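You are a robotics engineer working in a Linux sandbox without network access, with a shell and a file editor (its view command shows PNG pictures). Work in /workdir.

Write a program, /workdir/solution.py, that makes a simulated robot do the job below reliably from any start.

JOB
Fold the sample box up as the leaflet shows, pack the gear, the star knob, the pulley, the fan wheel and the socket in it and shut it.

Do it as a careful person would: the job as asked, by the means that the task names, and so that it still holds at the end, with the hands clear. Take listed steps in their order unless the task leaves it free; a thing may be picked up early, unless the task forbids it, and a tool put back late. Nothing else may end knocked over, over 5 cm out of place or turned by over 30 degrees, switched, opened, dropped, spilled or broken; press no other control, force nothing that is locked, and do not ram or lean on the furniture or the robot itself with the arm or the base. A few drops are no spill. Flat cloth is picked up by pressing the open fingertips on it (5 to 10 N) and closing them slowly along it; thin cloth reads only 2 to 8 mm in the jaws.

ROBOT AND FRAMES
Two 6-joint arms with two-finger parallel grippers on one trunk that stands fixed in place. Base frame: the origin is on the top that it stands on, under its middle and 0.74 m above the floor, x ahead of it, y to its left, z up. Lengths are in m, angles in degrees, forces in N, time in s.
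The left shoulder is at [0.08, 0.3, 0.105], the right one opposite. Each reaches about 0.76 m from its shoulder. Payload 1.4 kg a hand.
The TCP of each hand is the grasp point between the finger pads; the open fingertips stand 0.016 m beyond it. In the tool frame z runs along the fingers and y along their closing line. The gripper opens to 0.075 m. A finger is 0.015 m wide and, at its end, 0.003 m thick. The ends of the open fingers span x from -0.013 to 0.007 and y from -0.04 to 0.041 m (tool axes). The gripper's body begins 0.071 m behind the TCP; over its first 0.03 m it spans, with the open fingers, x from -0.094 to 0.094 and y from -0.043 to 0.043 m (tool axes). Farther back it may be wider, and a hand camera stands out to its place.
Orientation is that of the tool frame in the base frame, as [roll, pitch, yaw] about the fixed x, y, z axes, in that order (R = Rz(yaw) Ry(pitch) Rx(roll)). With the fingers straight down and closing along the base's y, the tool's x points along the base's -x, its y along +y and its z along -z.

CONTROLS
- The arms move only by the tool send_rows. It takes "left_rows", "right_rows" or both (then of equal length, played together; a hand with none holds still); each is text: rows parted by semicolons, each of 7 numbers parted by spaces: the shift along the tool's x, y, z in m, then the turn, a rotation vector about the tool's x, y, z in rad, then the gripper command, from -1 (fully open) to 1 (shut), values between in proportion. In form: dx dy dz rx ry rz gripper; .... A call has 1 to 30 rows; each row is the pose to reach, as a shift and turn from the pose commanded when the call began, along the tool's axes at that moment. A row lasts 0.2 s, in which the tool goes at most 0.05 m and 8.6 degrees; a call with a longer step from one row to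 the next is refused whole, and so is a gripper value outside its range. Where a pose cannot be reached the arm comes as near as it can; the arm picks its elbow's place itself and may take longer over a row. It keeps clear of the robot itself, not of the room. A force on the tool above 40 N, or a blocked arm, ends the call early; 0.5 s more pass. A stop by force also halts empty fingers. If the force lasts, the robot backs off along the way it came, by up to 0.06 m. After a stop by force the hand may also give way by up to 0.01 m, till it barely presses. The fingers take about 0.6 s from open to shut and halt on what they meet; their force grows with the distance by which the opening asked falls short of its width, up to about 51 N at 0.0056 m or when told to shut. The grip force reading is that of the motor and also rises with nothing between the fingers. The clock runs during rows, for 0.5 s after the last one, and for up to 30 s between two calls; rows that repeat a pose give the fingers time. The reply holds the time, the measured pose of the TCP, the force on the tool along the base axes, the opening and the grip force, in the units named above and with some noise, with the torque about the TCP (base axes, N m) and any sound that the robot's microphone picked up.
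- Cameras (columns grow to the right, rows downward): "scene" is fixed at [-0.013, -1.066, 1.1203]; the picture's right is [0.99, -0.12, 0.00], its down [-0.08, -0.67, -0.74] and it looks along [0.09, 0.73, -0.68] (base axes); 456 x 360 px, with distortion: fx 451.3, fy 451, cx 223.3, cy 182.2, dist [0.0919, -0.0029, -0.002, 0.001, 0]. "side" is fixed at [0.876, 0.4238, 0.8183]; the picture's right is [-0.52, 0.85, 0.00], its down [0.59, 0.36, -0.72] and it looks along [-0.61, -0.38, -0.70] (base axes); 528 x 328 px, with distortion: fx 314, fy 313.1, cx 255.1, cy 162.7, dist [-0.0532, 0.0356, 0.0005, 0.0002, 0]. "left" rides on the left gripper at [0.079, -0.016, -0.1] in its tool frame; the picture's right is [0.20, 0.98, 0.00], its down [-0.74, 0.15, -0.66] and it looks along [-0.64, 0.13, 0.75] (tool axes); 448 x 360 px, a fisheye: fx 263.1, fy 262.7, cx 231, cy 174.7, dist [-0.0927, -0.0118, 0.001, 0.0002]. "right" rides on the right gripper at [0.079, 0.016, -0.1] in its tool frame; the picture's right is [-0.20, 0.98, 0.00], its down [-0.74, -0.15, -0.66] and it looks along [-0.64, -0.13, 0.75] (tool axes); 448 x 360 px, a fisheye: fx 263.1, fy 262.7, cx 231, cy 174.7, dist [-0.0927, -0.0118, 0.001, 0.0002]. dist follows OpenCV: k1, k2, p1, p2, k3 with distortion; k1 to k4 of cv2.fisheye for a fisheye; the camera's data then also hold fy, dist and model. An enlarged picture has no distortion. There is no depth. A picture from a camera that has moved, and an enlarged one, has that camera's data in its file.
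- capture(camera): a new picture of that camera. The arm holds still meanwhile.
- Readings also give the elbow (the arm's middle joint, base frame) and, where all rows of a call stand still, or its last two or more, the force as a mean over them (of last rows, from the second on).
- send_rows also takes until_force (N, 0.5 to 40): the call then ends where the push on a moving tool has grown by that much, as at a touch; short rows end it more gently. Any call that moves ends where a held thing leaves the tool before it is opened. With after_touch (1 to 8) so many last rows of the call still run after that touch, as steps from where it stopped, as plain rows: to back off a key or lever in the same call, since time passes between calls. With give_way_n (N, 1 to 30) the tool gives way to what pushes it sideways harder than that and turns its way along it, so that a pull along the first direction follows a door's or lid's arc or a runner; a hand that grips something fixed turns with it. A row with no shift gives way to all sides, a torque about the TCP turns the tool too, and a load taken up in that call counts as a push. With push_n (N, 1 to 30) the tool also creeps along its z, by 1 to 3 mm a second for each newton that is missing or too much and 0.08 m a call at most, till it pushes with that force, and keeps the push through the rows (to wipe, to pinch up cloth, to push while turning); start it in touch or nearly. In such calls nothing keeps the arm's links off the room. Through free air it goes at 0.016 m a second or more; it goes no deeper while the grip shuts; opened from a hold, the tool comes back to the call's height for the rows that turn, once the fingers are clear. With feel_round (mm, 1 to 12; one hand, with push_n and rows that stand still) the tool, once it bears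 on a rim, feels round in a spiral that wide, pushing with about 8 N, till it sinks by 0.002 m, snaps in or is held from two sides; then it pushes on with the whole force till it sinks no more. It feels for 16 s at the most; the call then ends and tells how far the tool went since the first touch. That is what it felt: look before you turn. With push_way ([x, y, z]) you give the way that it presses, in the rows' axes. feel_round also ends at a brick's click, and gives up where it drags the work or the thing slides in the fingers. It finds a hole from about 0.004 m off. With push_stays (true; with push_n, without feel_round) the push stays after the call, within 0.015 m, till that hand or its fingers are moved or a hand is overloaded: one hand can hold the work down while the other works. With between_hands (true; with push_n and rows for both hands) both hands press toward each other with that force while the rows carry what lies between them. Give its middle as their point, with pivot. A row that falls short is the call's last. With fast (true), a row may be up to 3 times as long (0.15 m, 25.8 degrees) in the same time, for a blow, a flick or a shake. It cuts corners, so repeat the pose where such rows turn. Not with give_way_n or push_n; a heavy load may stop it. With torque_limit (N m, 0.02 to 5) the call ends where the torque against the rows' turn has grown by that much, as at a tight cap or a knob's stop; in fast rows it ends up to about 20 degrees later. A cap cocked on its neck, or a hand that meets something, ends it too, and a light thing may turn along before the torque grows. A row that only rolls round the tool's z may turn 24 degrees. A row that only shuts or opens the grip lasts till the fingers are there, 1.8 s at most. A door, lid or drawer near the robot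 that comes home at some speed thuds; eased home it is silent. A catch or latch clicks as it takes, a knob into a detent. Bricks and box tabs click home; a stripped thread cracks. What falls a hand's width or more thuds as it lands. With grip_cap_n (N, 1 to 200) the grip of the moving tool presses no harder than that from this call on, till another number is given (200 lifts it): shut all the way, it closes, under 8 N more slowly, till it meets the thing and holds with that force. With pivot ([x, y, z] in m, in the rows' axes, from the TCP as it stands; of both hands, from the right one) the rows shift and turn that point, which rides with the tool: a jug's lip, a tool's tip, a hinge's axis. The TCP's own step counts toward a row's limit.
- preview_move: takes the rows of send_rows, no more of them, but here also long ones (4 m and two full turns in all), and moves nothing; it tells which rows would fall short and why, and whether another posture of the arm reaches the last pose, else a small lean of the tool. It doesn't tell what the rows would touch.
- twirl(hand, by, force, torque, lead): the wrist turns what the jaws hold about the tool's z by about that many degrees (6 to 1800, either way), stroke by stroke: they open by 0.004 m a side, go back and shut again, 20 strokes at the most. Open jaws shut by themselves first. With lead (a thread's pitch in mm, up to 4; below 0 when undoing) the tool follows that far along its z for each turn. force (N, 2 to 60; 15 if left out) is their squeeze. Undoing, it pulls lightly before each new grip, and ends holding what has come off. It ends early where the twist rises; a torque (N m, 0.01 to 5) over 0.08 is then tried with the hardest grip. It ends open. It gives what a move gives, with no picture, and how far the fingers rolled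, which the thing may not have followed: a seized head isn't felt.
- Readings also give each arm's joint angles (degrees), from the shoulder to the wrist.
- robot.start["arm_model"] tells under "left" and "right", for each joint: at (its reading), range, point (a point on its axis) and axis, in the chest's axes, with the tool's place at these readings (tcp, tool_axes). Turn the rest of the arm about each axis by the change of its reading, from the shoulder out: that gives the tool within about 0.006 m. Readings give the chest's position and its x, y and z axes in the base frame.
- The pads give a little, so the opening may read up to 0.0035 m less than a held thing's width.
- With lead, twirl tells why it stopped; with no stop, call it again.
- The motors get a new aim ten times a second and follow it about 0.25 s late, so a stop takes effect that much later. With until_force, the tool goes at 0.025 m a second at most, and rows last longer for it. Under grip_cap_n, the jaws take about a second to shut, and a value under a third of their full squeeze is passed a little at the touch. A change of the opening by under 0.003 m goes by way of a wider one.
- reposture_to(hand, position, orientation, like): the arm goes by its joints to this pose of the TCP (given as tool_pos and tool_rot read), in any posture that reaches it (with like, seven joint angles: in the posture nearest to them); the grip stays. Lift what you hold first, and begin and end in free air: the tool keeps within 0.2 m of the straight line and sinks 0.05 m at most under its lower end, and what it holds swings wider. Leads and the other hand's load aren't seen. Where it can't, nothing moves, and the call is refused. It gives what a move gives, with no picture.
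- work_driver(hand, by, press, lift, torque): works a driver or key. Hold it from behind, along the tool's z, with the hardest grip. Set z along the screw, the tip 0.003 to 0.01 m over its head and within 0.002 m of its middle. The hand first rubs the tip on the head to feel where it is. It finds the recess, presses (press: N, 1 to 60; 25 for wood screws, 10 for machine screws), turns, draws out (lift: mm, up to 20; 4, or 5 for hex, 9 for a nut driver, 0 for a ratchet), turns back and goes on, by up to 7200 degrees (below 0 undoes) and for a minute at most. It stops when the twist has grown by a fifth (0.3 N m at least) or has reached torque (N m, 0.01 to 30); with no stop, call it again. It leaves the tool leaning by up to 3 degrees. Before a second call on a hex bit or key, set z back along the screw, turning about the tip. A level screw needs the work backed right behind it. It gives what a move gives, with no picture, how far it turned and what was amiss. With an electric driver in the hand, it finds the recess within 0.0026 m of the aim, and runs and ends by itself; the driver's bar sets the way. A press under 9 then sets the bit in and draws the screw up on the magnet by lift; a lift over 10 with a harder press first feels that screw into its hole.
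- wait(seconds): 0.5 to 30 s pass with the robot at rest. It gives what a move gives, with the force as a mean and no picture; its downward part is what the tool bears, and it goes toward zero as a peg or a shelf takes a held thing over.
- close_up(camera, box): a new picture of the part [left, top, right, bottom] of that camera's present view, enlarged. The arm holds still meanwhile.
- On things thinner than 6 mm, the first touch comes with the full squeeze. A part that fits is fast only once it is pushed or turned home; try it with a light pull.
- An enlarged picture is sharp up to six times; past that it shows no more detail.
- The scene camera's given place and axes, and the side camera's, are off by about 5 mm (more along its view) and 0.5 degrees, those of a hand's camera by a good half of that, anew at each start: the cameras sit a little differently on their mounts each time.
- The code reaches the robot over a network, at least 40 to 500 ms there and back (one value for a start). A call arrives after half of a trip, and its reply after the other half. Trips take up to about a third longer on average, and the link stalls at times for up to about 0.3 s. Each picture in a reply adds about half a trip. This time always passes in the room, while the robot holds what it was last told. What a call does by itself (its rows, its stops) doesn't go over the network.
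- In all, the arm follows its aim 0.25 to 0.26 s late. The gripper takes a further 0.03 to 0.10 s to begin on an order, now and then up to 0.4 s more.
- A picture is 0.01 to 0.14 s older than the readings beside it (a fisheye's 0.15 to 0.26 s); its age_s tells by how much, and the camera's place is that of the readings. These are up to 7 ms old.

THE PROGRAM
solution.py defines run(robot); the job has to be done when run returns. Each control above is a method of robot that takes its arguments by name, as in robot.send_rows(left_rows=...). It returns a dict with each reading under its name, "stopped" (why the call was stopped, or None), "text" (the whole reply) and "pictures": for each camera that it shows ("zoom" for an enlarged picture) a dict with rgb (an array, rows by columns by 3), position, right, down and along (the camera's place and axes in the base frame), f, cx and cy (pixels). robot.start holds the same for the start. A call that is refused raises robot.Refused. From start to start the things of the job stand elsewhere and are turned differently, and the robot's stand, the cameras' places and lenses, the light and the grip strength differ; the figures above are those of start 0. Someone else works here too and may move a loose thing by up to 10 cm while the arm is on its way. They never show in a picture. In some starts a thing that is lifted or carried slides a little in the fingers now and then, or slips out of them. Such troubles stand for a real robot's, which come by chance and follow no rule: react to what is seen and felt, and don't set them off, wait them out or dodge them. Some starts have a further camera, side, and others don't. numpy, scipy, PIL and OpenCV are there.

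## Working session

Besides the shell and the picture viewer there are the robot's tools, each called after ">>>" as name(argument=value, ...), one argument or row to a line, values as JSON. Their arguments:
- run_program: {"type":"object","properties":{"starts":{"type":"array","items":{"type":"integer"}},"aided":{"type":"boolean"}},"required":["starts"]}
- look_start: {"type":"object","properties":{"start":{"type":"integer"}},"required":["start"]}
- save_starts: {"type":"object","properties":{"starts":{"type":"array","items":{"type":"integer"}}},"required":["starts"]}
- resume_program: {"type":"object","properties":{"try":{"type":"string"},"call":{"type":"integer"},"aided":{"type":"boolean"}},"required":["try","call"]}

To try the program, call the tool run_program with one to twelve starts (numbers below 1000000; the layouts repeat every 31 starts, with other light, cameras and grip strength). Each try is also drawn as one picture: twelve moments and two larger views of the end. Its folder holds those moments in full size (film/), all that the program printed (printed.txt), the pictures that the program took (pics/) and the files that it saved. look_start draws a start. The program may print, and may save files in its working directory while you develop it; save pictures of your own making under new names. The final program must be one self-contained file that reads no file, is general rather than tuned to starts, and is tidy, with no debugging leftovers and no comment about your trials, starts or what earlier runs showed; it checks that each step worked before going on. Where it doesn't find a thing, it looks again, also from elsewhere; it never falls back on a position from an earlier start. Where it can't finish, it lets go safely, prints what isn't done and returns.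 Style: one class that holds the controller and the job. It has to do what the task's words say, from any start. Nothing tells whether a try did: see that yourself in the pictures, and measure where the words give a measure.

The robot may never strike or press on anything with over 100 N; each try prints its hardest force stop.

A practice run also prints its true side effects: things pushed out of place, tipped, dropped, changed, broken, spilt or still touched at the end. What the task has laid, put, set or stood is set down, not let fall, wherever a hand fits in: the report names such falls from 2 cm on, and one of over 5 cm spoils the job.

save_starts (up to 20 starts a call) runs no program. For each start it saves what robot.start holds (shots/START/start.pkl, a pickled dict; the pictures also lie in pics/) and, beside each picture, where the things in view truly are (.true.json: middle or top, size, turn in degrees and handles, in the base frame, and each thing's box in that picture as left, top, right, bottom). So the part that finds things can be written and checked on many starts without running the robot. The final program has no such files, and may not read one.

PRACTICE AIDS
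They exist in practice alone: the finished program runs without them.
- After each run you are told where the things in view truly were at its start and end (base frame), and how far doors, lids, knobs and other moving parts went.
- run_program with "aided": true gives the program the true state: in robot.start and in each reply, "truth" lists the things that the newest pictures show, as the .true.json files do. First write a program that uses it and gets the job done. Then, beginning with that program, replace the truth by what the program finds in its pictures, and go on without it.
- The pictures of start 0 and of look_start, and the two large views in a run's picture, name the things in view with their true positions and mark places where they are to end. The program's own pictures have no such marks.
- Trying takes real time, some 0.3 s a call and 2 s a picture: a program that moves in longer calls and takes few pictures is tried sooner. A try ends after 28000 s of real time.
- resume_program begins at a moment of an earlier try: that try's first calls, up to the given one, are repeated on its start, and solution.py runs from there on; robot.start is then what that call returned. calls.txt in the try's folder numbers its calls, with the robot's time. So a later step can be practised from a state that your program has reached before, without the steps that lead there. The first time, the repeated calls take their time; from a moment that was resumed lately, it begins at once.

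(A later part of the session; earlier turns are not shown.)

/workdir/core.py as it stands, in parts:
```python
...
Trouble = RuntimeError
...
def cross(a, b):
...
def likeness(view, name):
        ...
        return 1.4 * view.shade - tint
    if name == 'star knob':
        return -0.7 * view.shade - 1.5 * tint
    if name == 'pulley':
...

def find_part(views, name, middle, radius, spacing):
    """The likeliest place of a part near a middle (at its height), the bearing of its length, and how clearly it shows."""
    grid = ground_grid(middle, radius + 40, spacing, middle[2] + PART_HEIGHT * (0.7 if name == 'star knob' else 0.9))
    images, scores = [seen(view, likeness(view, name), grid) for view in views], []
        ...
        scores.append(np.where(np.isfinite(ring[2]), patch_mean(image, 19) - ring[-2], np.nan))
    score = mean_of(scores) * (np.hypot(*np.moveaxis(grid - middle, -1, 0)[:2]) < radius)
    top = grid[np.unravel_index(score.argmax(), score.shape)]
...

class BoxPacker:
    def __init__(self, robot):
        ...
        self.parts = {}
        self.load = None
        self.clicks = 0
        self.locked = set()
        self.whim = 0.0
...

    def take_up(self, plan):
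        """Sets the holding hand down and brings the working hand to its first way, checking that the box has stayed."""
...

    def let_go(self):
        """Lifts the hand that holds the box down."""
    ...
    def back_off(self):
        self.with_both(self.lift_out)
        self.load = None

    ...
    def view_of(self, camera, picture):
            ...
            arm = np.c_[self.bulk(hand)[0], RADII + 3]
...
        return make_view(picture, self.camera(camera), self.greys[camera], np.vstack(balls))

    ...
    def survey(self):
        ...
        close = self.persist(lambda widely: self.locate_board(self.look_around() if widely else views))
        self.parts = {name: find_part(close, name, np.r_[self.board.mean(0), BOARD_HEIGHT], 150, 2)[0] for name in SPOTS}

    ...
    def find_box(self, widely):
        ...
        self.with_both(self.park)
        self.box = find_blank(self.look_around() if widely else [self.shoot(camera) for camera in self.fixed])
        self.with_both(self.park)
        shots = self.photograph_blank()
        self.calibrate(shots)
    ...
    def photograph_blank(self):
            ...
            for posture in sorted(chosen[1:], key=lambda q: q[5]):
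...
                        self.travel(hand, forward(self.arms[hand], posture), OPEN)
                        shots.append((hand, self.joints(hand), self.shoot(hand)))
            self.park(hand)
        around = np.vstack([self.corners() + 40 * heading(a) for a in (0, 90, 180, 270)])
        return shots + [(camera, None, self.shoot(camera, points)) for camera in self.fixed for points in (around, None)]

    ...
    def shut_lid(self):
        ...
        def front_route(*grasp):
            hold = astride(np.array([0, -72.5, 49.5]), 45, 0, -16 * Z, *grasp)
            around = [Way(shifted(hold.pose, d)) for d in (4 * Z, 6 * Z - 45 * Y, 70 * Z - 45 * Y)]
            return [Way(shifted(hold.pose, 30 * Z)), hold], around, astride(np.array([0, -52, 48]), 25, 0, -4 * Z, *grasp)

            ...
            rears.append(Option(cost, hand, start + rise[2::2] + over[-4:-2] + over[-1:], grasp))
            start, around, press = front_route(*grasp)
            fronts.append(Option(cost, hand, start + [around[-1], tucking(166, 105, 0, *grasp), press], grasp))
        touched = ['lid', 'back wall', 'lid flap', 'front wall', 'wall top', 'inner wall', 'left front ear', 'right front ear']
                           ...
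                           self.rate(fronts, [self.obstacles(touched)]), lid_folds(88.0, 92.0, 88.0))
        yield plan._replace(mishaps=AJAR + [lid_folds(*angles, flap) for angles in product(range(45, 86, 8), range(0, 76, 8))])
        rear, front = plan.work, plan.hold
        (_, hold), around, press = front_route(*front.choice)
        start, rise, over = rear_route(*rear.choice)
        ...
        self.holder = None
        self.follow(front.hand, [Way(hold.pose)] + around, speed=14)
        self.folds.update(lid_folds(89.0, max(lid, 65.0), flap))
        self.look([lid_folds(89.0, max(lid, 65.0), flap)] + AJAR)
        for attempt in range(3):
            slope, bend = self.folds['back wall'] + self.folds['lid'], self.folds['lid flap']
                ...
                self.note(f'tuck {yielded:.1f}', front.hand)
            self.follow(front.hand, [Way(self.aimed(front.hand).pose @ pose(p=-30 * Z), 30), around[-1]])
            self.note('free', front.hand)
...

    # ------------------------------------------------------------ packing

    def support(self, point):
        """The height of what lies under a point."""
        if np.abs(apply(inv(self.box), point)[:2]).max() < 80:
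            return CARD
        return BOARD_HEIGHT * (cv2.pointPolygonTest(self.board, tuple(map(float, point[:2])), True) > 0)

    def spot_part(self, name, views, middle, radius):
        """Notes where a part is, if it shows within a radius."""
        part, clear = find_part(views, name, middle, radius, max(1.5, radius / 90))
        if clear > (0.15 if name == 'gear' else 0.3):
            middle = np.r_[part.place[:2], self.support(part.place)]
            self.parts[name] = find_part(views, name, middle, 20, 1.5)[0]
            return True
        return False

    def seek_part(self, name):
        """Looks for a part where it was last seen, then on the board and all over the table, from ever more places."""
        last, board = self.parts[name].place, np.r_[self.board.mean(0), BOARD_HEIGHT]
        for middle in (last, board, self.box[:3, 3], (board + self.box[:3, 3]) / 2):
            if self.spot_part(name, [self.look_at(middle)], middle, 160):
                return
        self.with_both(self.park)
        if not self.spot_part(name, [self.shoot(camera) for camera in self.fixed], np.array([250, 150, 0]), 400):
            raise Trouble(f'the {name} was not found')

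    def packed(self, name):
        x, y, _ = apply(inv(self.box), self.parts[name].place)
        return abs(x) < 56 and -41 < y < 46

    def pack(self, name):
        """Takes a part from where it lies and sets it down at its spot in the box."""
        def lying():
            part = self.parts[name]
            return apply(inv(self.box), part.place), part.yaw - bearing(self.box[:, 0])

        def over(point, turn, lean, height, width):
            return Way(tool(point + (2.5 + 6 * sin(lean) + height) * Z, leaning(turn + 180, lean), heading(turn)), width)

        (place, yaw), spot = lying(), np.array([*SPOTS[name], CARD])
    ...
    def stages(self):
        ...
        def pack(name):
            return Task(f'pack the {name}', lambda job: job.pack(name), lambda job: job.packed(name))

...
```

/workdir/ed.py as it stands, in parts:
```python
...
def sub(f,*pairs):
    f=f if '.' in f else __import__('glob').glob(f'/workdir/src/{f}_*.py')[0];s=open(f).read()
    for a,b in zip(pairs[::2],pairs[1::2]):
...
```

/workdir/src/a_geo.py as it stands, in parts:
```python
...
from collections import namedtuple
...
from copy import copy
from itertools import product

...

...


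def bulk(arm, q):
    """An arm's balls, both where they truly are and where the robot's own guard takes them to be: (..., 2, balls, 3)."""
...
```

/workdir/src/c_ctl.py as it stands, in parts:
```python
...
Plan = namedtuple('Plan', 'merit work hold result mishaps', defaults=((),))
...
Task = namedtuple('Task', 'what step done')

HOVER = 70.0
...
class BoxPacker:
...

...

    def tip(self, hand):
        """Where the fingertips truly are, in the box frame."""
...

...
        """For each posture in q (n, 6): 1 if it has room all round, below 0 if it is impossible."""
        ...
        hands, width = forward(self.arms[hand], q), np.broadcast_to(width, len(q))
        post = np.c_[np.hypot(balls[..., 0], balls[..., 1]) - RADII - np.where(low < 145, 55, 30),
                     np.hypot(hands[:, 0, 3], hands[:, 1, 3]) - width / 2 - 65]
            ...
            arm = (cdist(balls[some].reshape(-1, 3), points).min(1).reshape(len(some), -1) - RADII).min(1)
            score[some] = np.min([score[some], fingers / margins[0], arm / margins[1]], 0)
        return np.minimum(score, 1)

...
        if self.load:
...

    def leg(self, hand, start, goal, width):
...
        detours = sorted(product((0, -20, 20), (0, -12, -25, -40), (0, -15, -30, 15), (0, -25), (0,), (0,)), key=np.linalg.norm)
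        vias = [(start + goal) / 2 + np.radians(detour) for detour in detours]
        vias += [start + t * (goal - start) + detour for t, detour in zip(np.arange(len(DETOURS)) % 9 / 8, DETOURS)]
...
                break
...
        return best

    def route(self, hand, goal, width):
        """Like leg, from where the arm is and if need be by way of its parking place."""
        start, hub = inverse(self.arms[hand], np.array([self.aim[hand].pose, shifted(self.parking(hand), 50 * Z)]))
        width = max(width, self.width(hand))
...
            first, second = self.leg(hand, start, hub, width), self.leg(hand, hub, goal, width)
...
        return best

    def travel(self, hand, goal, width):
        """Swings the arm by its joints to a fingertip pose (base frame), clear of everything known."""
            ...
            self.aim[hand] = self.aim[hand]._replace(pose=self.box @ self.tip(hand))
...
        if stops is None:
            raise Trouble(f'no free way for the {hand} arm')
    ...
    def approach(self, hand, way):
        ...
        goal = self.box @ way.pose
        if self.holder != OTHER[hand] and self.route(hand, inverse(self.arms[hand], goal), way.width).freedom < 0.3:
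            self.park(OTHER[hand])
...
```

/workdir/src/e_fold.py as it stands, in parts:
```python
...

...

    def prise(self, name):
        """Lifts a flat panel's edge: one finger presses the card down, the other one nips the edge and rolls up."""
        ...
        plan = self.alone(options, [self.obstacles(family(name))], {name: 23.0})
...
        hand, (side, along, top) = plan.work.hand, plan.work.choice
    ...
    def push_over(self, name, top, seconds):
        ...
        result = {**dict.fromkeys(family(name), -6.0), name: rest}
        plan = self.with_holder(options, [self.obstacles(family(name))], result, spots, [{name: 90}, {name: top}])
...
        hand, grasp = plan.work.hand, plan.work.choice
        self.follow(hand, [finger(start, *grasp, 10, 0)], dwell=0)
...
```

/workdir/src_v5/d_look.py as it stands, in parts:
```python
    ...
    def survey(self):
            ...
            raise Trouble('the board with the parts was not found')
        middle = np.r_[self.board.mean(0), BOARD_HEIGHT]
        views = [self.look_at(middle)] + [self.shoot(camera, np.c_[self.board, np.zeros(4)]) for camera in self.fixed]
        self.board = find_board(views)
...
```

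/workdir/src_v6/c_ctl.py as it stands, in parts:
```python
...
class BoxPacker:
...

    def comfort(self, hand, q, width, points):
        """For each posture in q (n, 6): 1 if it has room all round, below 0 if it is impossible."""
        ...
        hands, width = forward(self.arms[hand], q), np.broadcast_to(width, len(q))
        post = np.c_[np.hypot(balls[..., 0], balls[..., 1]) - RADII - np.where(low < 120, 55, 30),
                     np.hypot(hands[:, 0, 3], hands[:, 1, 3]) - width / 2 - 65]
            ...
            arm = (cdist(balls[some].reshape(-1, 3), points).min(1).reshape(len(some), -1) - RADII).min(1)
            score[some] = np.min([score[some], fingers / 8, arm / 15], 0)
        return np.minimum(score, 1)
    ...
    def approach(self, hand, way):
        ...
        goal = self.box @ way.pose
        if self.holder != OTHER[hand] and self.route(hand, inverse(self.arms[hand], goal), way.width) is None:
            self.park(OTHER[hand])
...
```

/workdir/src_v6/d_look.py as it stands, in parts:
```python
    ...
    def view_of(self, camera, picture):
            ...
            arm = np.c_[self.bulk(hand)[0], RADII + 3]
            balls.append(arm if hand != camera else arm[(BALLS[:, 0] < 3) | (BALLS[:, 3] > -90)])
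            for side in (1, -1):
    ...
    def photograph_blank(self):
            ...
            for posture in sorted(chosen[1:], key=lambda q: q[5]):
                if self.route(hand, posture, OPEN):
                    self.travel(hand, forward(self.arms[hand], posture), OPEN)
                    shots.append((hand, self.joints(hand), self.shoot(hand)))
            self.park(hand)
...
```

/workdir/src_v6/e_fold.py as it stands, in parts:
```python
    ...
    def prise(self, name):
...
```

View /tmp/a.png

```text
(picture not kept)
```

```bash
cd /workdir; diff -rq src src_v6; cat > /tmp/e1.py <<'E'
import sys;sys.path.insert(0,'/workdir')
from ed import *
sub('c',"Task = namedtuple('Task', 'what step done')\n","Route = namedtuple('Route', 'freedom stops')\nTask = namedtuple('Task', 'what step done')\n",
"def comfort(self, hand, q, width, points):","def comfort(self, hand, q, width, points, margins=(8, 15)):",
"np.where(low < 120, 55, 30)","np.where(low < 145, 55, 30)",
"fingers / 8, arm / 15]","fingers / margins[0], arm / margins[1]]")
cut('c',"    def leg(self","    def travel(self",'''    def freedom(self, hand, q, width, points):
        """How freely an arm swings through the postures q: 1 if it keeps well clear, or as clear as its ends allow."""
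        arm, others = self.arms[hand], self.bulk(OTHER[hand])
        tips, mine = forward(arm, q)[:, :3, 3], bulk(arm, q)
        scores = [self.comfort(hand, q, width, points, (24, 26)), (tips[:, 2] - 12 - width / 5) / 30, (bulk_gap(mine, others) - 10) / 35,
                  ((cdist(tips, others[0]) - RADII).min(1) - width / 2 - 10) / 35]
        if self.load:
            scores.append((cdist(tips + 12 * Z, points).min(1) - 24) / 20)
        score, gone = np.min(scores, 0), np.r_[0, np.cumsum(strides(mine[:, 0]) + 1e-6)]
        ramps = gone[-1] * np.array([0, 0.3, 0.7, 1]).clip((0, 0, 1 - 80 / gone[-1], 1), (0, 80 / gone[-1], 1, 1))
        wanted, least = (np.interp(gone, ramps, [min(score[0], k), k, k, min(score[-1], k)]) for k in (1, 0))
        return ((score - least + 0.03) / (wanted - least + 0.03)).min()

    def leg(self, hand, start, goal, width):
        """The route between two postures, straight or over one more posture. A long detour has to be worth it."""
        points, best = np.vstack([self.obstacles(), self.finger_balls(OTHER[hand])[:, :3]]), Route(0, None)
        detours = sorted(product((0, -20, 20), (0, -12, -25, -40), (0, -15, -30, 15), (0, -25), (0,), (0,)), key=np.linalg.norm)
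        vias = [(start + goal) / 2 + np.radians(detour) for detour in detours]
        vias += [start + t * (goal - start) + detour for t, detour in zip(np.arange(len(DETOURS)) % 9 / 8, DETOURS)]
        for rank, via in enumerate(vias):
            if best.freedom > 0.75 - rank / 600:
                break
            q = np.vstack([np.linspace(start, via, 7), np.linspace(via, goal, 7)[1:]])
            if self.freedom(hand, q, width, points) > best.freedom:
                counts = strides(ball_centres(self.arms[hand], q)) // 14 + 1
                q = np.vstack([np.linspace(a, b, int(count), endpoint=False) for a, b, count in zip(q, q[1:], counts)] + [goal])
                best = max(best, Route(self.freedom(hand, q, width, points), (start, via, goal)), key=lambda route: route.freedom)
        return best

    def route(self, hand, goal, width):
        """Like leg, from where the arm is and if need be by way of its parking place."""
        start, hub = inverse(self.arms[hand], np.array([self.aim[hand].pose, shifted(self.parking(hand), 50 * Z)]))
        width = max(width, self.width(hand))
        best = self.leg(hand, start, goal, width)
        if best.freedom < 0.3:
            first, second = self.leg(hand, start, hub, width), self.leg(hand, hub, goal, width)
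            if min(first.freedom, second.freedom) > best.freedom:
                best = Route(min(first.freedom, second.freedom), first.stops + second.stops[1:])
        return best

''')
sub('c',"stops = self.route(hand, inverse(self.arms[hand], goal), width)\n","stops = self.route(hand, inverse(self.arms[hand], goal), width).stops\n",
"self.route(hand, inverse(self.arms[hand], goal), way.width) is None:","self.route(hand, inverse(self.arms[hand], goal), way.width).freedom < 0.3:",
'''    def tip(self, hand):''','''    def finger_balls(self, hand):
        """Balls (x, y, z, radius) that cover a hand's fingers."""
        T, centres = forward(self.arms[hand], self.joints(hand)), FINGER_BALLS[:, :3] + self.width(hand) / 2 * Y
        return np.vstack([np.c_[apply(T, centres * (1, side, 1)), FINGER_BALLS[:, 3]] for side in (1, -1)])

    def tip(self, hand):''')
sub('a','''def bulk(arm, q):''','''def strides(balls):
    """How far the fastest of an arm's balls goes from each posture to the next."""
    return np.linalg.norm(np.diff(balls, axis=0), axis=-1).max(1)


def bulk(arm, q):''')
cut('d',"            balls.append(arm if hand","        return make_view",'''            balls += [arm if hand != camera else arm[(BALLS[:, 0] < 3) | (BALLS[:, 3] > -90)], self.finger_balls(hand)]
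''')
sub('d','''                if self.route(hand, posture, OPEN):
                    self.travel(hand, forward(self.arms[hand], posture), OPEN)
                    shots.append((hand, self.joints(hand), self.shoot(hand)))
''','''                if self.route(hand, posture, OPEN).freedom > 0.3:
                    with suppress(Trouble):
                        self.travel(hand, forward(self.arms[hand], posture), OPEN)
                        shots.append((hand, self.joints(hand), self.shoot(hand)))
''','''for camera in self.fixed])
        shots = self.photograph_blank()''','''for camera in self.fixed])
        self.with_both(self.park)
        shots = self.photograph_blank()''')
sub('a',"from copy import copy\n","from contextlib import suppress\nfrom copy import copy\n")
# room to swing a panel past the post
sub('e','''    def prise(self, name):''','''    def swing_room(self, name):
        """The most merit that a plan to swing a panel up can have, as it may catch on the robot's post."""
        poses = panel_poses({**self.folds, name: 20})
        dots = np.vstack([apply(self.box @ poses[member], DOTS[member]) for member in family(name)])
        return (np.hypot(dots[:, 0], dots[:, 1]).min() - 47) / 15

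    def prise(self, name):''',
"yield plan._replace(mishaps=[{name: angle} for angle in range(0, 34, 3)])","yield plan._replace(merit=min(plan.merit, self.swing_room(name)), mishaps=[{name: angle} for angle in range(0, 34, 3)])",
'''[{name: 90}, {name: top}])
        yield plan
''','''[{name: 90}, {name: top}])
        yield plan._replace(merit=min(plan.merit, self.swing_room(name)))
''')
E
python3 /tmp/e1.py && sh mk.sh; sed -i 's/stops=b.route(hand,inverse(b.arms\[hand\],goal.pose),goal.width);/c=time.time();fr,stops=b.route(hand,inverse(b.arms[hand],goal.pose),goal.width);print("freedom",fr,time.time()-c);/' t60.py; python3 t60.py 058_start29 229 right | cut -c1-150 | head -8; python3 - <<'E'
from off import *
R=Run('058_start29');b=R.bot(228);b.reading=R.calls[228]['r'];g=R.bot(228).aim['right'];q0=b.joints('right');q1=inverse(b.arms['right'],g.pose)
print(np.degrees(q0),np.degrees(q1),np.degrees(b.joints('left')))
for t in np.linspace(0,1,9): print('%.2f'%t,bulk_gap(bulk(b.arms['right'],(q0+t*(q1-q0))[None]),b.bulk('left')))
b.reading=R.calls[229]['r'];A=b.bulk('right')[1];B=b.bulk('left')[1];d=cdist(A,B)-RADII-RADII[:,None];i,j=np.unravel_index(d.argmin(),d.shape);print(BALLS[i],BALLS[j],d.min(),b.holder)
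print([ (k,v) for k,v in R.calls[229]['r'].items() if 'reach' in k])
E
```

```text
{'f': 0, 'fw': 0, 'wt': 0, 'iw': 0, 'bw': 0, 'l': 0, 'lf': 0, 'ls': 85, 'lfe': -8, 'lbe': -9, 'llw': 0, 'rs': 79, 'rfe': 80, 'rbe': -6, 'rlw': 0}
from [-46 55 71] to [-401 -302 140] 0
freedom 0.6675268089681676 0.16181564331054688
[[77 12.14 102 69 102 -79]
 [32 -23 118 66 97 -40]
 [-54 -8.23 104 64 91 -0.42]]
[-46 55 71] comfort [1.00] hand 31 ball [3.00 -82 32 -85 18.00] 56 [-162 184 106] own 194
[-47 39 78] comfort [1.00] hand 32 ball [3.00 -82 32 -85 18.00] 69 [-162 184 106] own 190
[77 12.1 102 69 102 -79] [-54 -8.2 104 64 91 -0.4] [39 53 39 74 71 22]
0.00 [35]
0.12 [10.7]
0.25 [11.0]
0.38 [41]
0.50 [106]
0.62 [186]
0.75 [280]
0.88 [341]
1.00 [347]
[2.0 70 0.0 0.0 41] [0.0 264 0.0 0.0 45] 25.366647116039033 None
[('right hand out of reach, approached as far as the arm can', 'row 2 (row 2: the arm would meet the other arm; short by 0.019 m and 6.0 degrees)')]
```

```bash
cd /workdir; cat > /tmp/e2.py <<'E'
import sys;sys.path.insert(0,'/workdir')
from ed import *
sub('c','''class BoxPacker:''','''def around(point, turn, lean, height, width):
    """A way with the jaws around a part that lies at a point, or this high above that."""
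    return Way(tool(point + (2.5 + 6 * sin(lean) + height) * Z, leaning(turn + 180, lean), heading(turn)), width)


class BoxPacker:''',
"        self.load = None\n        self.clicks","        self.load = None\n        self.fallen = set()\n        self.clicks")
cut('c',"    def take_up(self","    def let_go(self",'''    def arrive(self, hand, way, planned):
        """Brings a hand to a way and checks that the box is still about where it was when that was planned."""
        self.approach(hand, way)
        self.look()
        if np.abs(apply(inv(planned) @ self.box, PANELS['floor'].outline) - PANELS['floor'].outline).max() > 14:
            raise Trouble('the box has been moved')

    def take_up(self, plan):
        """Sets the holding hand down and brings the working hand to its first way."""
        work, hold, planned = plan.work, plan.hold, self.box
        if hold is None:
            self.let_go()
            self.clear_away(OTHER[work.hand], work)
        elif hold.choice != 'stay':
            self.let_go()
            self.clear_away(work.hand, hold)
            self.arrive(hold.hand, hold.ways[0], planned)
            down = hold.ways[1]
            self.holder = hold.hand
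            self.follow(hold.hand, [Way(shifted(down.pose, height * Z)) for height in (6, 5, 0)] + [down])
        self.arrive(work.hand, work.ways[0], planned)

''')
sub('c',"        self.with_both(self.lift_out)\n        self.load = None","        self.with_both(self.lift_out)")
open('/workdir/src/f_pack.py','w').write('''
    # ------------------------------------------------------------ packing

    def support(self, point):
        """The height of what lies under a point."""
        if np.abs(apply(inv(self.box), point)[:2]).max() < 80:
            return CARD
        return BOARD_HEIGHT * (cv2.pointPolygonTest(self.board, tuple(map(float, point[:2])), True) > 0)

    def within_table(self, points):
        """Which points lie behind the table's edge and no farther along it than the board."""
        along = cross(Z, self.outward)[:2]
        along *= np.sign(along @ (self.board.mean(0) - WORK_MIDDLE[:2]))
        return (points @ self.outward < self.edge) & (points[..., :2] @ along < (self.board @ along).max())

    def spot_part(self, name, views, middle, radius):
        """Notes where a part is, if it shows within a radius."""
        for looks in (name, 'teeth') if name == 'gear' else (name,):
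            part, clear = find_part(views, looks, middle, radius, max(1.5, radius / 90), self.within_table)
            if clear > 0.3:
                middle = np.r_[part.place[:2], self.support(part.place)]
                part = find_part(views, looks, middle, 20, 1.5, self.within_table)[0]
                self.parts[name] = part._replace(place=find_bore(views, part.place)) if name == 'gear' else part
                return True
        return False

    def seek_part(self, name):
        """Looks for a part where it last was, then in the box, on the board and all over the table."""
        last, box, board = self.parts[name].place, self.box[:3, 3], np.r_[self.board.mean(0), BOARD_HEIGHT]
        for middle in (last, box, board, (board + box) / 2):
            with suppress(Trouble):
                if self.spot_part(name, [self.look_at(middle)], middle, 160):
                    return
        self.with_both(self.park)
        if not self.spot_part(name, [self.shoot(camera) for camera in self.fixed], (board + box) / 2, 400):
            raise Trouble(f'the {name} was not found')

    def lying(self, name):
        """Where a part lies and how it is turned, in the box frame."""
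        part = self.parts[name]
        return Part(apply(inv(self.box), part.place), part.yaw - bearing(self.box[:, 0]))

    def packed(self, name):
        x, y, _ = self.lying(name).place
        return abs(x) < 72 and -56 < y < 60

    def free_spot(self, name):
        """A part's spot in the box, or another one if something has come to lie there."""
        taken = [self.lying(other).place[:2] for other in self.parts if other != name]
        spots = [SPOTS[name], *product(range(-52, 53, 13), range(-33, 38, 10))]
        return np.array([*max(spots, key=lambda spot: min(46, cdist([spot], taken).min())), CARD])

    def transfers(self, name):
        """The ways to take a part to its spot: (merit, how to pick it up, how to set it down)."""
        (place, yaw), spot = self.lying(name), self.free_spot(name)
        turns = yaw + np.arange(0, 360, 90 if name == 'socket' else 20)
        scene, leans = [self.obstacles([name])], (0, 12, 24, 36)
        picks = self.rate([Option(abs(lean - 12) / 80 + (66 - width) / 25, hand,
                                  [around(place, turn, lean, height, width) for height in (58, 0)], (turn, lean))
                           for hand, turn, lean, width in product(HANDS, turns, leans, (66, 53))], scene)
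        puts = self.rate([Option(0, hand, [around(spot, turn, lean, height, 48) for height in (58, 0)], (turn, lean))
                          for hand, turn, lean in product(HANDS, range(0, 360, 15), leans)], scene)
        transfers = []
        for pick, put in product(picks[:100], puts):
            swing, tilt = np.abs((np.subtract(pick.option.choice, put.option.choice) + 180) % 360 - 180)
            if pick.option.hand == put.option.hand and tilt < 15:
                transfers.append((min(pick.merit, put.merit + 0.4) + put.merit / 4 - swing / 900 - tilt / 30, pick.option, put.option))
        return transfers

    def pack(self, name):
        """Takes a part from where it lies and sets it down at its spot in the box."""
        transfers, (planned, yaw), spot = self.transfers(name), self.parts[name], self.free_spot(name)
        if not transfers:
            raise Trouble('no posture was found for the arm')
        merit, pick, put = max(transfers, key=lambda transfer: transfer[0])
        yield Plan(merit, pick, None, {'back wall': self.folds['back wall']}, [{'back wall': angle} for angle in range(0, 91, 3)])
        hand, (turn, lean), box = pick.hand, pick.choice, self.box
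        self.fallen.discard(name)
        if not self.spot_part(name, [self.shoot(hand)], planned, 30) or np.linalg.norm(self.parts[name].place - planned) > 15:
            self.seek_part(name)
            raise Trouble(f'the {name} has been moved')
        place = self.lying(name).place
        turn += ((self.parts[name].yaw - yaw + 45) % 90 - 45) * (name == 'socket')
        self.follow(hand, [around(place, turn, lean, height, pick.ways[0].width) for height in (35, 6, 0)], speed=12)
        self.grip(hand, 0, CARRY_GRIP, dwell=4)
        self.note('picked', hand)
        self.load = name
        try:
            self.follow(hand, [around(place, turn, lean, 58, 0)], dwell=0)
            self.check_load(hand)
            self.clear_away(OTHER[hand], put)
            self.arrive(hand, put.ways[0]._replace(width=0), box)
            self.set_down(hand, spot, *put.choice, 20 * abs(sin(lean - put.choice[1])))
        except Trouble:
            self.unload(hand, turn + bearing(box[:, 0]) - bearing(self.box[:, 0]), lean)
            raise
        if not self.spot_part(name, [self.shoot(hand)], self.parts[name].place, 30):
            self.seek_part(name)

    def check_load(self, hand):
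        if self.width(hand) < 12:
            raise Trouble(f'the {self.load} is not in the hand')

    def set_down(self, hand, place, turn, lean, spare=0):
        self.check_load(hand)
        self.follow(hand, [around(place, turn, lean, height + spare, 0) for height in (58, 8, 0.5)], speed=10)
        self.parts[self.load], self.load = Part(apply(self.box, place), turn + bearing(self.box[:, 0])), None
        self.note('put', hand)
        width = self.width(hand) + 11
        self.grip(hand, width, CARRY_GRIP)
        self.follow(hand, [around(place, turn, lean, height, width) for height in (20, 65)])

    def unload(self, hand, turn, lean):
        """Sets a held part down where it came from. One that has slipped is looked for, to be picked up again."""
        name, slipped_at = self.load, self.box[:3] @ self.tip(hand)[:, 3] * (1, 1, 0)
        if name is None:
            return
        with suppress(Trouble):
            self.call('wait', seconds=1)
            self.check_load(hand)
            place = self.lying(name).place
            self.follow(hand, [Way(shifted(self.tip(hand), max(0, HOVER - self.tip(hand)[2, 3]) * Z))])
            self.approach(hand, around(place, turn, lean, 58, 0))
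            return self.set_down(hand, place, turn, lean)
        self.parts[name], self.load = Part(slipped_at, 0), None
        self.back_off()
        self.seek_part(name)
        if self.transfers(name):
            self.fallen.add(name)
''')
sub('g',"lambda job: job.packed(name))","lambda job: job.packed(name) and name not in job.fallen)")
sub('b','''    if name == 'star knob':
        return -0.7''','''    if name == 'teeth':
        return ramp(np.abs(view.shade - cv2.GaussianBlur(view.shade, (0, 0), 3)), 0.015, 0.05) * ramp(tint, 0.35, 0.2)
    if name == 'star knob':
        return -0.7''',
"def find_part(views, name, middle, radius, spacing):","def find_part(views, name, middle, radius, spacing, allowed):",
"score = mean_of(scores) * (np.hypot(*np.moveaxis(grid - middle, -1, 0)[:2]) < radius)","score = mean_of(scores) * (np.hypot(*np.moveaxis(grid - middle, -1, 0)[:2]) < radius) * allowed(grid)")
open('/workdir/src/b_see.py','a').write('''

def find_bore(views, place):
    """The place of the gear by the dark hole in its hub, if that shows near a first guess."""
    grid = ground_grid(place, 24, 0.5, place[2] + PART_HEIGHT)
    shade = mean_of([seen(view, view.shade, grid) for view in views])
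    ring = [np.roll(gaussian_filter(shade, 1.5), np.int32(np.round(10 * heading(a)[:2])), (0, 1)) for a in range(0, 360, 45)]
    depth = (np.min(ring, 0) - gaussian_filter(shade, 2.5)) * (np.linalg.norm((grid - place)[..., :2], axis=-1) < 12)
    return np.r_[grid[np.unravel_index(depth.argmax(), depth.shape)][:2], place[2]] if depth.max() > 0.12 else place
''')
sub('d',"150, 2)[0] for name in SPOTS}","150, 2, self.within_table)[0]\n                      for name in SPOTS}")
# shutting the lid: the lid may also have stayed open
sub('e',"yield plan._replace(mishaps=AJAR + [lid_folds(*angles, flap) for angles in product(range(45, 86, 8), range(0, 76, 8))])",
"unshut = AJAR + [lid_folds(*angles, flap) for angles in product(range(5, 86, 8), range(0, 76, 8))]\n        yield plan._replace(mishaps=unshut)",
"self.look([lid_folds(89.0, max(lid, 65.0), flap)] + AJAR)\n","self.look([lid_folds(89.0, max(lid, 65.0), flap)] + unshut)\n        if self.folds['back wall'] < 75 or self.folds['lid'] < 45:\n            raise Trouble('the lid has not come over')\n",
"around = [Way(shifted(hold.pose, d))","away = [Way(shifted(hold.pose, d))","hold], around, astride","hold], away, astride","start, around, press","start, away, press","[around[-1], tucking","[away[-1], tucking","(_, hold), around, press","(_, hold), away, press","[Way(hold.pose)] + around","[Way(hold.pose)] + away","30), around[-1]]","30), away[-1]]")
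sub('d',"around = np.vstack([self.corners()","margin = np.vstack([self.corners()","in (around, None)]","in (margin, None)]")
E
python3 /tmp/e2.py && sh mk.sh; grep -n "around" core.py | cut -c1-120; cat > t65.py <<'E'
from off import *
import re
E=[]
for d in sorted(glob.glob('runs/05[5-8]_*')):
    L=open(d+'/dev.txt').read().split('\n');R=Run(d[5:])
    for l in L:
        m=re.match(r'(\d+) spot gear (True) .*z \[(\S+),',l)
        if not m: continue
        n=int(m[1]);t=R.truth(n-1,n).get('gear')
        if not t: continue
        b=R.bot(n);v=R.view(b,n);p=np.r_[np.array(t['centre'][:2])*1e3,float(m[3])*1e3]
        if not in_sight(v,p[None])[0] or np.linalg.norm(p-v.pose[:3,3])>330: continue
        part,c=find_part([v],'gear',p,30,1.5,b.within_table);q=find_bore([v],part.place);pt,ct=find_part([v],'teeth',p,30,1.5,b.within_table)
        hand=R.calls[n]['camera']
        print(d[5:],n,m[3],'%.2f'%c,(part.place-p)[:2],(q-p)[:2],'same' if (q==part.place).all() else '','teeth %.2f'%ct,(pt.place-p)[:2],(find_bore([v],pt.place)-p)[:2]);E.append([np.linalg.norm(x-p) for x in (part.place,q)])
print(np.percentile(E,[50,90,100],axis=0))
E
python3 t65.py
```

```text
586:    """Poses around a middle at which the box would cover the most card in the views, best first."""
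648:    """An image that is higher by about 1 on a part than around it."""
724:def around(point, turn, lean, height, width):
725:    """A way with the jaws around a part that lies at a point, or this high above that."""
1098:        """A new view. That of a fixed camera is enlarged around the points, if there are any."""
1147:        close = self.persist(lambda widely: self.locate_board(self.look_around() if widely else views))
1151:    def look_around(self):
1157:        self.box = find_blank(self.look_around() if widely else [self.shoot(camera) for camera in self.fixed])
1751:                                  [around(place, turn, lean, height, width) for height in (58, 0)], (turn, lean))
1753:        puts = self.rate([Option(0, hand, [around(spot, turn, lean, height, 48) for height in (58, 0)], (turn, lean
1776:        self.follow(hand, [around(place, turn, lean, height, pick.ways[0].width) for height in (35, 6, 0)], speed=1
1781:            self.follow(hand, [around(place, turn, lean, 58, 0)], dwell=0)
1798:        self.follow(hand, [around(place, turn, lean, height + spare, 0) for height in (58, 8, 0.5)], speed=10)
1803:        self.follow(hand, [around(place, turn, lean, height, width) for height in (20, 65)])
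1815:            self.approach(hand, around(place, turn, lean, 58, 0))
055_start100 507 0.008 0.83 [-0.7 3.0] [0.3 1.0]  teeth 0.69 [-0.5 8.8] [0.5 1.3]
055_start100 518 0.003 0.64 [7.3 1.1] [2.8 -0.4]  teeth 0.75 [5.1 2.5] [2.6 -0.5]
055_start108 500 0.008 0.75 [2.5 -0.9] [6.0 1.1]  teeth 0.62 [-4.0 -2.0] [6.0 1.5]
055_start108 510 0.003 0.45 [0.4 -2.3] [1.9 -0.8]  teeth 0.71 [-1.4 -2.5] [1.6 -1.0]
055_start11 543 0.008 0.87 [-1.5 0.1] [1.5 2.6]  teeth 0.70 [-6.0 -1.8] [1.5 2.2]
055_start11 554 0.003 0.62 [-0.5 -3.1] [1.0 -1.6]  teeth 0.69 [-2.7 -3.2] [0.8 -1.7]
055_start118 535 0.008 0.84 [-0.4 1.5] [2.1 1.0]  teeth 0.65 [-5.7 4.4] [2.3 0.9]
055_start118 546 0.003 0.57 [0.1 -1.8] [1.6 -0.3]  teeth 0.68 [-1.9 -2.2] [1.6 -0.7]
055_start120 461 0.008 0.72 [-1.9 -3.2] [2.1 -1.2]  teeth 0.71 [-6.6 -2.2] [1.9 -1.2]
055_start120 471 0.003 0.51 [-0.5 -1.3] [1.5 -0.3]  teeth 0.64 [-2.4 -1.5] [1.1 -0.5]
055_start14 476 0.008 0.84 [-0.6 -2.2] [2.4 -0.2]  teeth 0.69 [-5.9 -2.5] [2.1 -0.0]
055_start14 487 0.003 0.54 [1.0 -2.3] [2.0 -1.3]  teeth 0.69 [-1.9 -2.7] [2.1 -1.2]
055_start18 480 0.008 0.86 [0.2 -1.6] [2.7 0.9]  teeth 0.72 [-4.5 -1.8] [3.0 0.7]
055_start18 490 0.003 0.60 [0.2 -0.6] [1.7 0.4]  teeth 0.68 [-1.4 -0.8] [1.6 0.7]
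055_start3 465 0.008 0.90 [-0.5 -2.9] [3.5 0.1]  teeth 0.61 [-8.3 -7.0] [2.2 -1.5]
055_start3 475 0.003 0.45 [1.1 -1.8] [3.6 0.2]  teeth 0.70 [-0.7 -2.0] [3.8 -0.0]
055_start4 470 0.008 0.91 [0.1 -0.8] [2.6 2.2]  teeth 0.66 [-4.7 -1.7] [2.3 1.8]
055_start4 480 0.003 0.50 [0.4 -1.2] [1.9 0.3]  teeth 0.72 [-2.4 -1.0] [1.6 0.5]
055_start9 471 0.008 0.81 [-1.1 -0.7] [1.4 0.3]  teeth 0.62 [-6.5 0.2] [1.5 0.2]
055_start9 481 0.003 0.62 [-2.1 -1.2] [-0.1 0.3]  teeth 0.63 [-3.6 -1.6] [-0.6 -0.1]
055_start94 472 0.008 0.78 [-2.4 -2.5] [0.1 0.5]  teeth 0.65 [-7.5 -2.5] [0.5 0.5]
055_start94 482 0.003 0.60 [-0.8 -1.5] [1.2 -0.0]  teeth 0.65 [-2.6 -2.0] [1.4 -0.0]
056_start10 494 0.008 0.83 [0.1 -0.6] [3.6 1.9]  teeth 0.65 [-4.9 -0.2] [3.6 1.8]
056_start10 504 0.003 0.56 [-0.5 -2.5] [1.0 -1.5]  teeth 0.66 [-2.6 -2.5] [0.9 -1.0]
056_start108 475 0.008 0.79 [0.7 -2.3] [4.2 0.7]  teeth 0.62 [-4.8 -3.8] [4.2 0.7]
056_start108 485 0.003 0.48 [-0.4 -2.3] [1.6 -0.8]  teeth 0.75 [-2.9 -2.5] [1.6 -0.5]
056_start118 468 0.008 0.74 [-1.5 0.3] [1.5 -0.7]  teeth 0.67 [-5.7 4.0] [1.8 -0.5]
056_start118 478 0.003 0.60 [-1.1 -3.2] [0.4 -2.2]  teeth 0.69 [-2.5 -4.0] [0.5 -2.0]
056_start16 563 0.008 0.67 [0.9 -0.8] [3.4 1.2]  teeth 0.66 [-6.4 -3.1] [3.1 1.4]
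056_start16 573 0.003 0.32 [1.8 -0.9] [1.8 0.6]  teeth 0.70 [-0.3 -1.2] [1.7 0.8]
056_start17 479 0.008 0.72 [0.2 -0.1] [3.2 -0.1]  teeth 0.65 [-4.2 2.6] [2.8 0.1]
056_start17 490 0.003 0.53 [0.7 -1.2] [2.2 -0.2]  teeth 0.73 [-1.6 -1.4] [1.9 0.1]
056_start19 533 0.008 0.60 [0.6 -0.2] [2.6 0.3]  teeth 0.67 [-3.3 2.9] [2.7 0.4]
056_start19 543 0.003 0.76 [-0.7 -1.0] [0.8 -1.5]  teeth 0.67 [-2.2 -0.8] [0.8 -1.3]
056_start6 484 0.008 0.70 [-0.1 -2.4] [2.9 0.1]  teeth 0.73 [-4.7 -3.0] [2.8 -0.0]
056_start6 495 0.003 0.50 [1.3 -0.3] [2.8 1.2]  teeth 0.68 [-1.1 -0.7] [2.9 1.3]
056_start8 469 0.008 0.83 [-1.4 -2.7] [1.1 0.3]  teeth 0.69 [-6.0 -2.7] [1.0 0.3]
056_start8 479 0.003 0.65 [-0.6 -1.3] [0.9 0.2]  teeth 0.64 [-2.8 -2.3] [1.2 0.2]
058_start20 459 0.008 0.84 [1.8 -2.6] [5.3 -0.1]  teeth 0.62 [-3.6 -2.2] [5.4 -0.2]
058_start20 470 0.003 0.55 [-0.7 -1.8] [0.8 -0.3]  teeth 0.69 [-3.1 -1.5] [0.4 0.0]
058_start21 490 0.008 0.64 [-0.4 -0.6] [1.1 -0.6]  teeth 0.64 [-6.0 4.0] [1.0 -0.5]
058_start21 501 0.003 0.43 [-1.1 -1.9] [-0.1 -0.9]  teeth 0.68 [-3.5 -2.1] [0.0 -0.6]
058_start22 482 0.008 0.83 [4.3 3.5] [6.3 5.5]  teeth 0.60 [-3.4 1.2] [6.6 5.7]
058_start22 492 0.003 0.46 [1.4 -0.7] [2.9 0.8]  teeth 0.74 [-1.5 -0.9] [2.5 0.6]
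058_start23 557 0.008 0.65 [-6.0 2.1] [-4.0 4.1]  teeth 0.60 [-11.7 1.5] [-3.7 4.0]
058_start24 489 0.008 0.62 [1.5 1.8] [0.5 -0.2]  teeth 0.53 [1.8 8.1] [0.8 -0.4]
058_start24 500 0.003 0.66 [3.8 0.5] [-0.7 -1.0]  teeth 0.72 [1.7 1.6] [-0.8 -1.4]
058_start25 487 0.008 0.93 [1.5 -2.8] [2.0 3.2]  teeth 0.68 [-1.1 -5.5] [1.9 3.0]
058_start25 497 0.003 0.54 [0.6 -2.2] [2.1 -0.7]  teeth 0.74 [-2.1 -2.2] [1.9 -0.7]
058_start27 531 0.008 0.76 [0.9 -1.2] [3.4 -3.2]  teeth 0.57 [-2.9 5.6] [3.6 -2.9]
058_start27 542 0.003 0.62 [3.0 0.0] [-1.5 -2.0]  teeth 0.76 [1.3 1.3] [-1.7 -1.7]
058_start29 540 0.008 0.92 [-0.1 -2.7] [2.4 -0.2]  teeth 0.66 [-3.7 -2.8] [2.3 -0.3]
058_start29 550 0.003 0.74 [-1.1 -0.6] [0.9 0.4]  teeth 0.62 [-3.0 -1.1] [1.0 0.4]
058_start30 525 0.008 0.72 [-2.4 0.0] [0.1 1.5]  teeth 0.60 [-8.4 1.3] [0.1 1.3]
058_start30 536 0.003 0.88 [-3.5 0.4] [-0.0 0.4]  teeth 0.73 [-3.3 0.3] [-0.3 0.3]
[[2.3 2.2]
 [3.5 4.2]
 [7.4 8.3]]
```

```bash
cd /workdir; cat > /tmp/e3.py <<'E'
import sys;sys.path.insert(0,'/workdir')
from ed import *
cut('b',"\n\ndef find_bore",None,'')
sub('b',"PART_HEIGHT * (0.7 if name == 'star knob' else 0.9))","PART_HEIGHT * {'star knob': 0.7, 'teeth': 0.55}.get(name, 0.9))")
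cut('f',"    def within_table","    def seek_part",'''    def may_lie(self, name, points):
        """At which points a part may be: behind the table's edge, no farther along it than the board, and where nothing else is."""
        along = cross(Z, self.outward)[:2]
        along *= np.sign(along @ (self.board.mean(0) - WORK_MIDDLE[:2]))
        taken = [(part.place, 22) for other, part in self.parts.items() if other != name] + [(foot, 70) for foot in (*FOOT.values(), 0 * Z)]
        return np.all([points @ self.outward < self.edge, points[..., :2] @ along < (self.board @ along).max()]
                      + [np.linalg.norm((points - place)[..., :2], axis=-1) > size for place, size in taken], 0)

    def spot_part(self, name, views, middle, radius):
        """Notes where a part is, if it shows within a radius. On the pale table the gear shows only by its teeth."""
        for looks in (name, 'teeth') if name == 'gear' else (name,):
            part, clear = find_part(views, looks, middle, radius, max(1.5, radius / 90), partial(self.may_lie, name))
            if clear > (0.45 if looks == 'teeth' else 0.3):
                middle = np.r_[part.place[:2], self.support(part.place)]
                self.parts[name] = find_part(views, looks, middle, 20, 1.5, partial(self.may_lie, name))[0]
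                return True
        return False

''')
sub('a',"from itertools","from functools import partial\nfrom itertools")
sub('d','''        self.parts = {name: find_part(close, name, np.r_[self.board.mean(0), BOARD_HEIGHT], 150, 2, self.within_table)[0]
                      for name in SPOTS}''','''        middle = np.r_[self.board.mean(0), BOARD_HEIGHT]
        self.parts = {name: find_part(close, name, middle, 150, 2, partial(self.may_lie, name))[0] for name in SPOTS}''')
E
python3 /tmp/e3.py && sh mk.sh; cat > t66.py <<'E'
from off import *
import re
from collections import defaultdict
S=defaultdict(list)
for d in sorted(glob.glob('runs/05[68]_*')):
    L=open(d+'/dev.txt').read().split('\n');R=Run(d[5:])
    ns=[int(l.split()[0]) for l in L if re.match(r'\d+ spot',l)][:8:1]
    m=[int(l.split()[2]) for l in L if l.endswith(' ') is False and re.match(r'== MARK \d+ survey',l)]
    for n in ns+[k-2 for k in m]:
        if R.calls[n]['control']!='capture': continue
        b=R.bot(max(n,m[0]));v=R.view(b,n);T=R.truth(n-6,n)
        o,a=v.pose[:3,3],v.pose[:3,2];mid=o-a*o[2]/a[2]
        for name in (*SPOTS,'teeth'):
            real='gear' if name=='teeth' else name
            p=np.array(T[real]['centre'])*1e3 if real in T else b.parts[real].place
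            part,c=find_part([v],name,mid,160,1.8,lambda g:b.may_lie(real,g)&(np.linalg.norm((g-p)[...,:2],axis=-1)>45))
            S[name].append((round(float(c),2),d[5:],n,part.place[:2].round().tolist(),apply(inv(b.box),part.place)[:2].round().tolist()))
for k,v in S.items(): print(k,len(v),np.percentile([x[0] for x in v],[50,90,97]).round(2).tolist(),*sorted(v)[-4:],sep='\n   ')
E
python3 t66.py 2>&1 | grep -v Warn | tail -50
```

```text
  return Part(np.r_[points.mean(0), middle[2]], bearing(np.linalg.eigh(np.cov(points.T))[1][:, 1])), score.max()
  c *= np.true_divide(1, fact)
  c *= np.true_divide(1, fact)
gear
   158
   [0.26, 0.82, 0.99]
   (1.02, '056_start16', 615, [609.0, 206.0], [301.0, 234.0])
   (1.07, '058_start20', 477, [598.0, 369.0], [287.0, 396.0])
   (1.08, '056_start0', 44, [567.0, 274.0], [467.0, -68.0])
   (1.2, '058_start0', 44, [568.0, 271.0], [466.0, -72.0])
star knob
   158
   [0.14, 0.25, 0.31]
   (0.32, '058_start27', 559, [321.0, 158.0], [122.0, 135.0])
   (0.37, '058_start24', 525, [441.0, -7.0], [110.0, -66.0])
   (0.41, '058_start30', 536, [388.0, 16.0], [-79.0, -42.0])
   (0.46, '058_start27', 549, [465.0, 422.0], [401.0, 248.0])
pulley
   158
   [0.02, 0.16, 0.25]
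   (0.31, '056_start8', 520, [703.0, 253.0], [393.0, 271.0])
   (0.32, '058_start27', 594, [373.0, 168.0], [169.0, 110.0])
   (0.38, '058_start27', 559, [422.0, -35.0], [78.0, -78.0])
   (0.43, '058_start27', 542, [205.0, -43.0], [-95.0, 53.0])
fan wheel
   158
   [0.0, 0.24, 0.31]
   (0.33, '058_start27', 584, [453.0, 421.0], [391.0, 255.0])
   (0.36, '056_start108', 475, [698.0, 236.0], [383.0, 262.0])
   (0.36, '056_start16', 580, [565.0, 303.0], [257.0, 329.0])
   (0.4, '058_start27', 549, [503.0, 369.0], [396.0, 182.0])
socket
   158
   [0.0, 0.05, 0.08]
   (0.1, '058_start29', 593, [576.0, 144.0], [312.0, -37.0])
   (0.14, '056_start10', 44, [513.0, 387.0], [365.0, 192.0])
   (0.19, '056_start10', 545, [513.0, 357.0], [202.0, 380.0])
   (0.37, '058_start22', 517, [568.0, 113.0], [254.0, 143.0])
teeth
   158
   [0.36, 0.56, 0.67]
   (0.7, '058_start27', 531, [623.0, 179.0], [370.0, -40.0])
   (0.75, '056_start8', 520, [685.0, 268.0], [375.0, 286.0])
   (0.76, '058_start22', 517, [691.0, 251.0], [377.0, 282.0])
   (0.78, '058_start29', 593, [477.0, 42.0], [170.0, -49.0])
```

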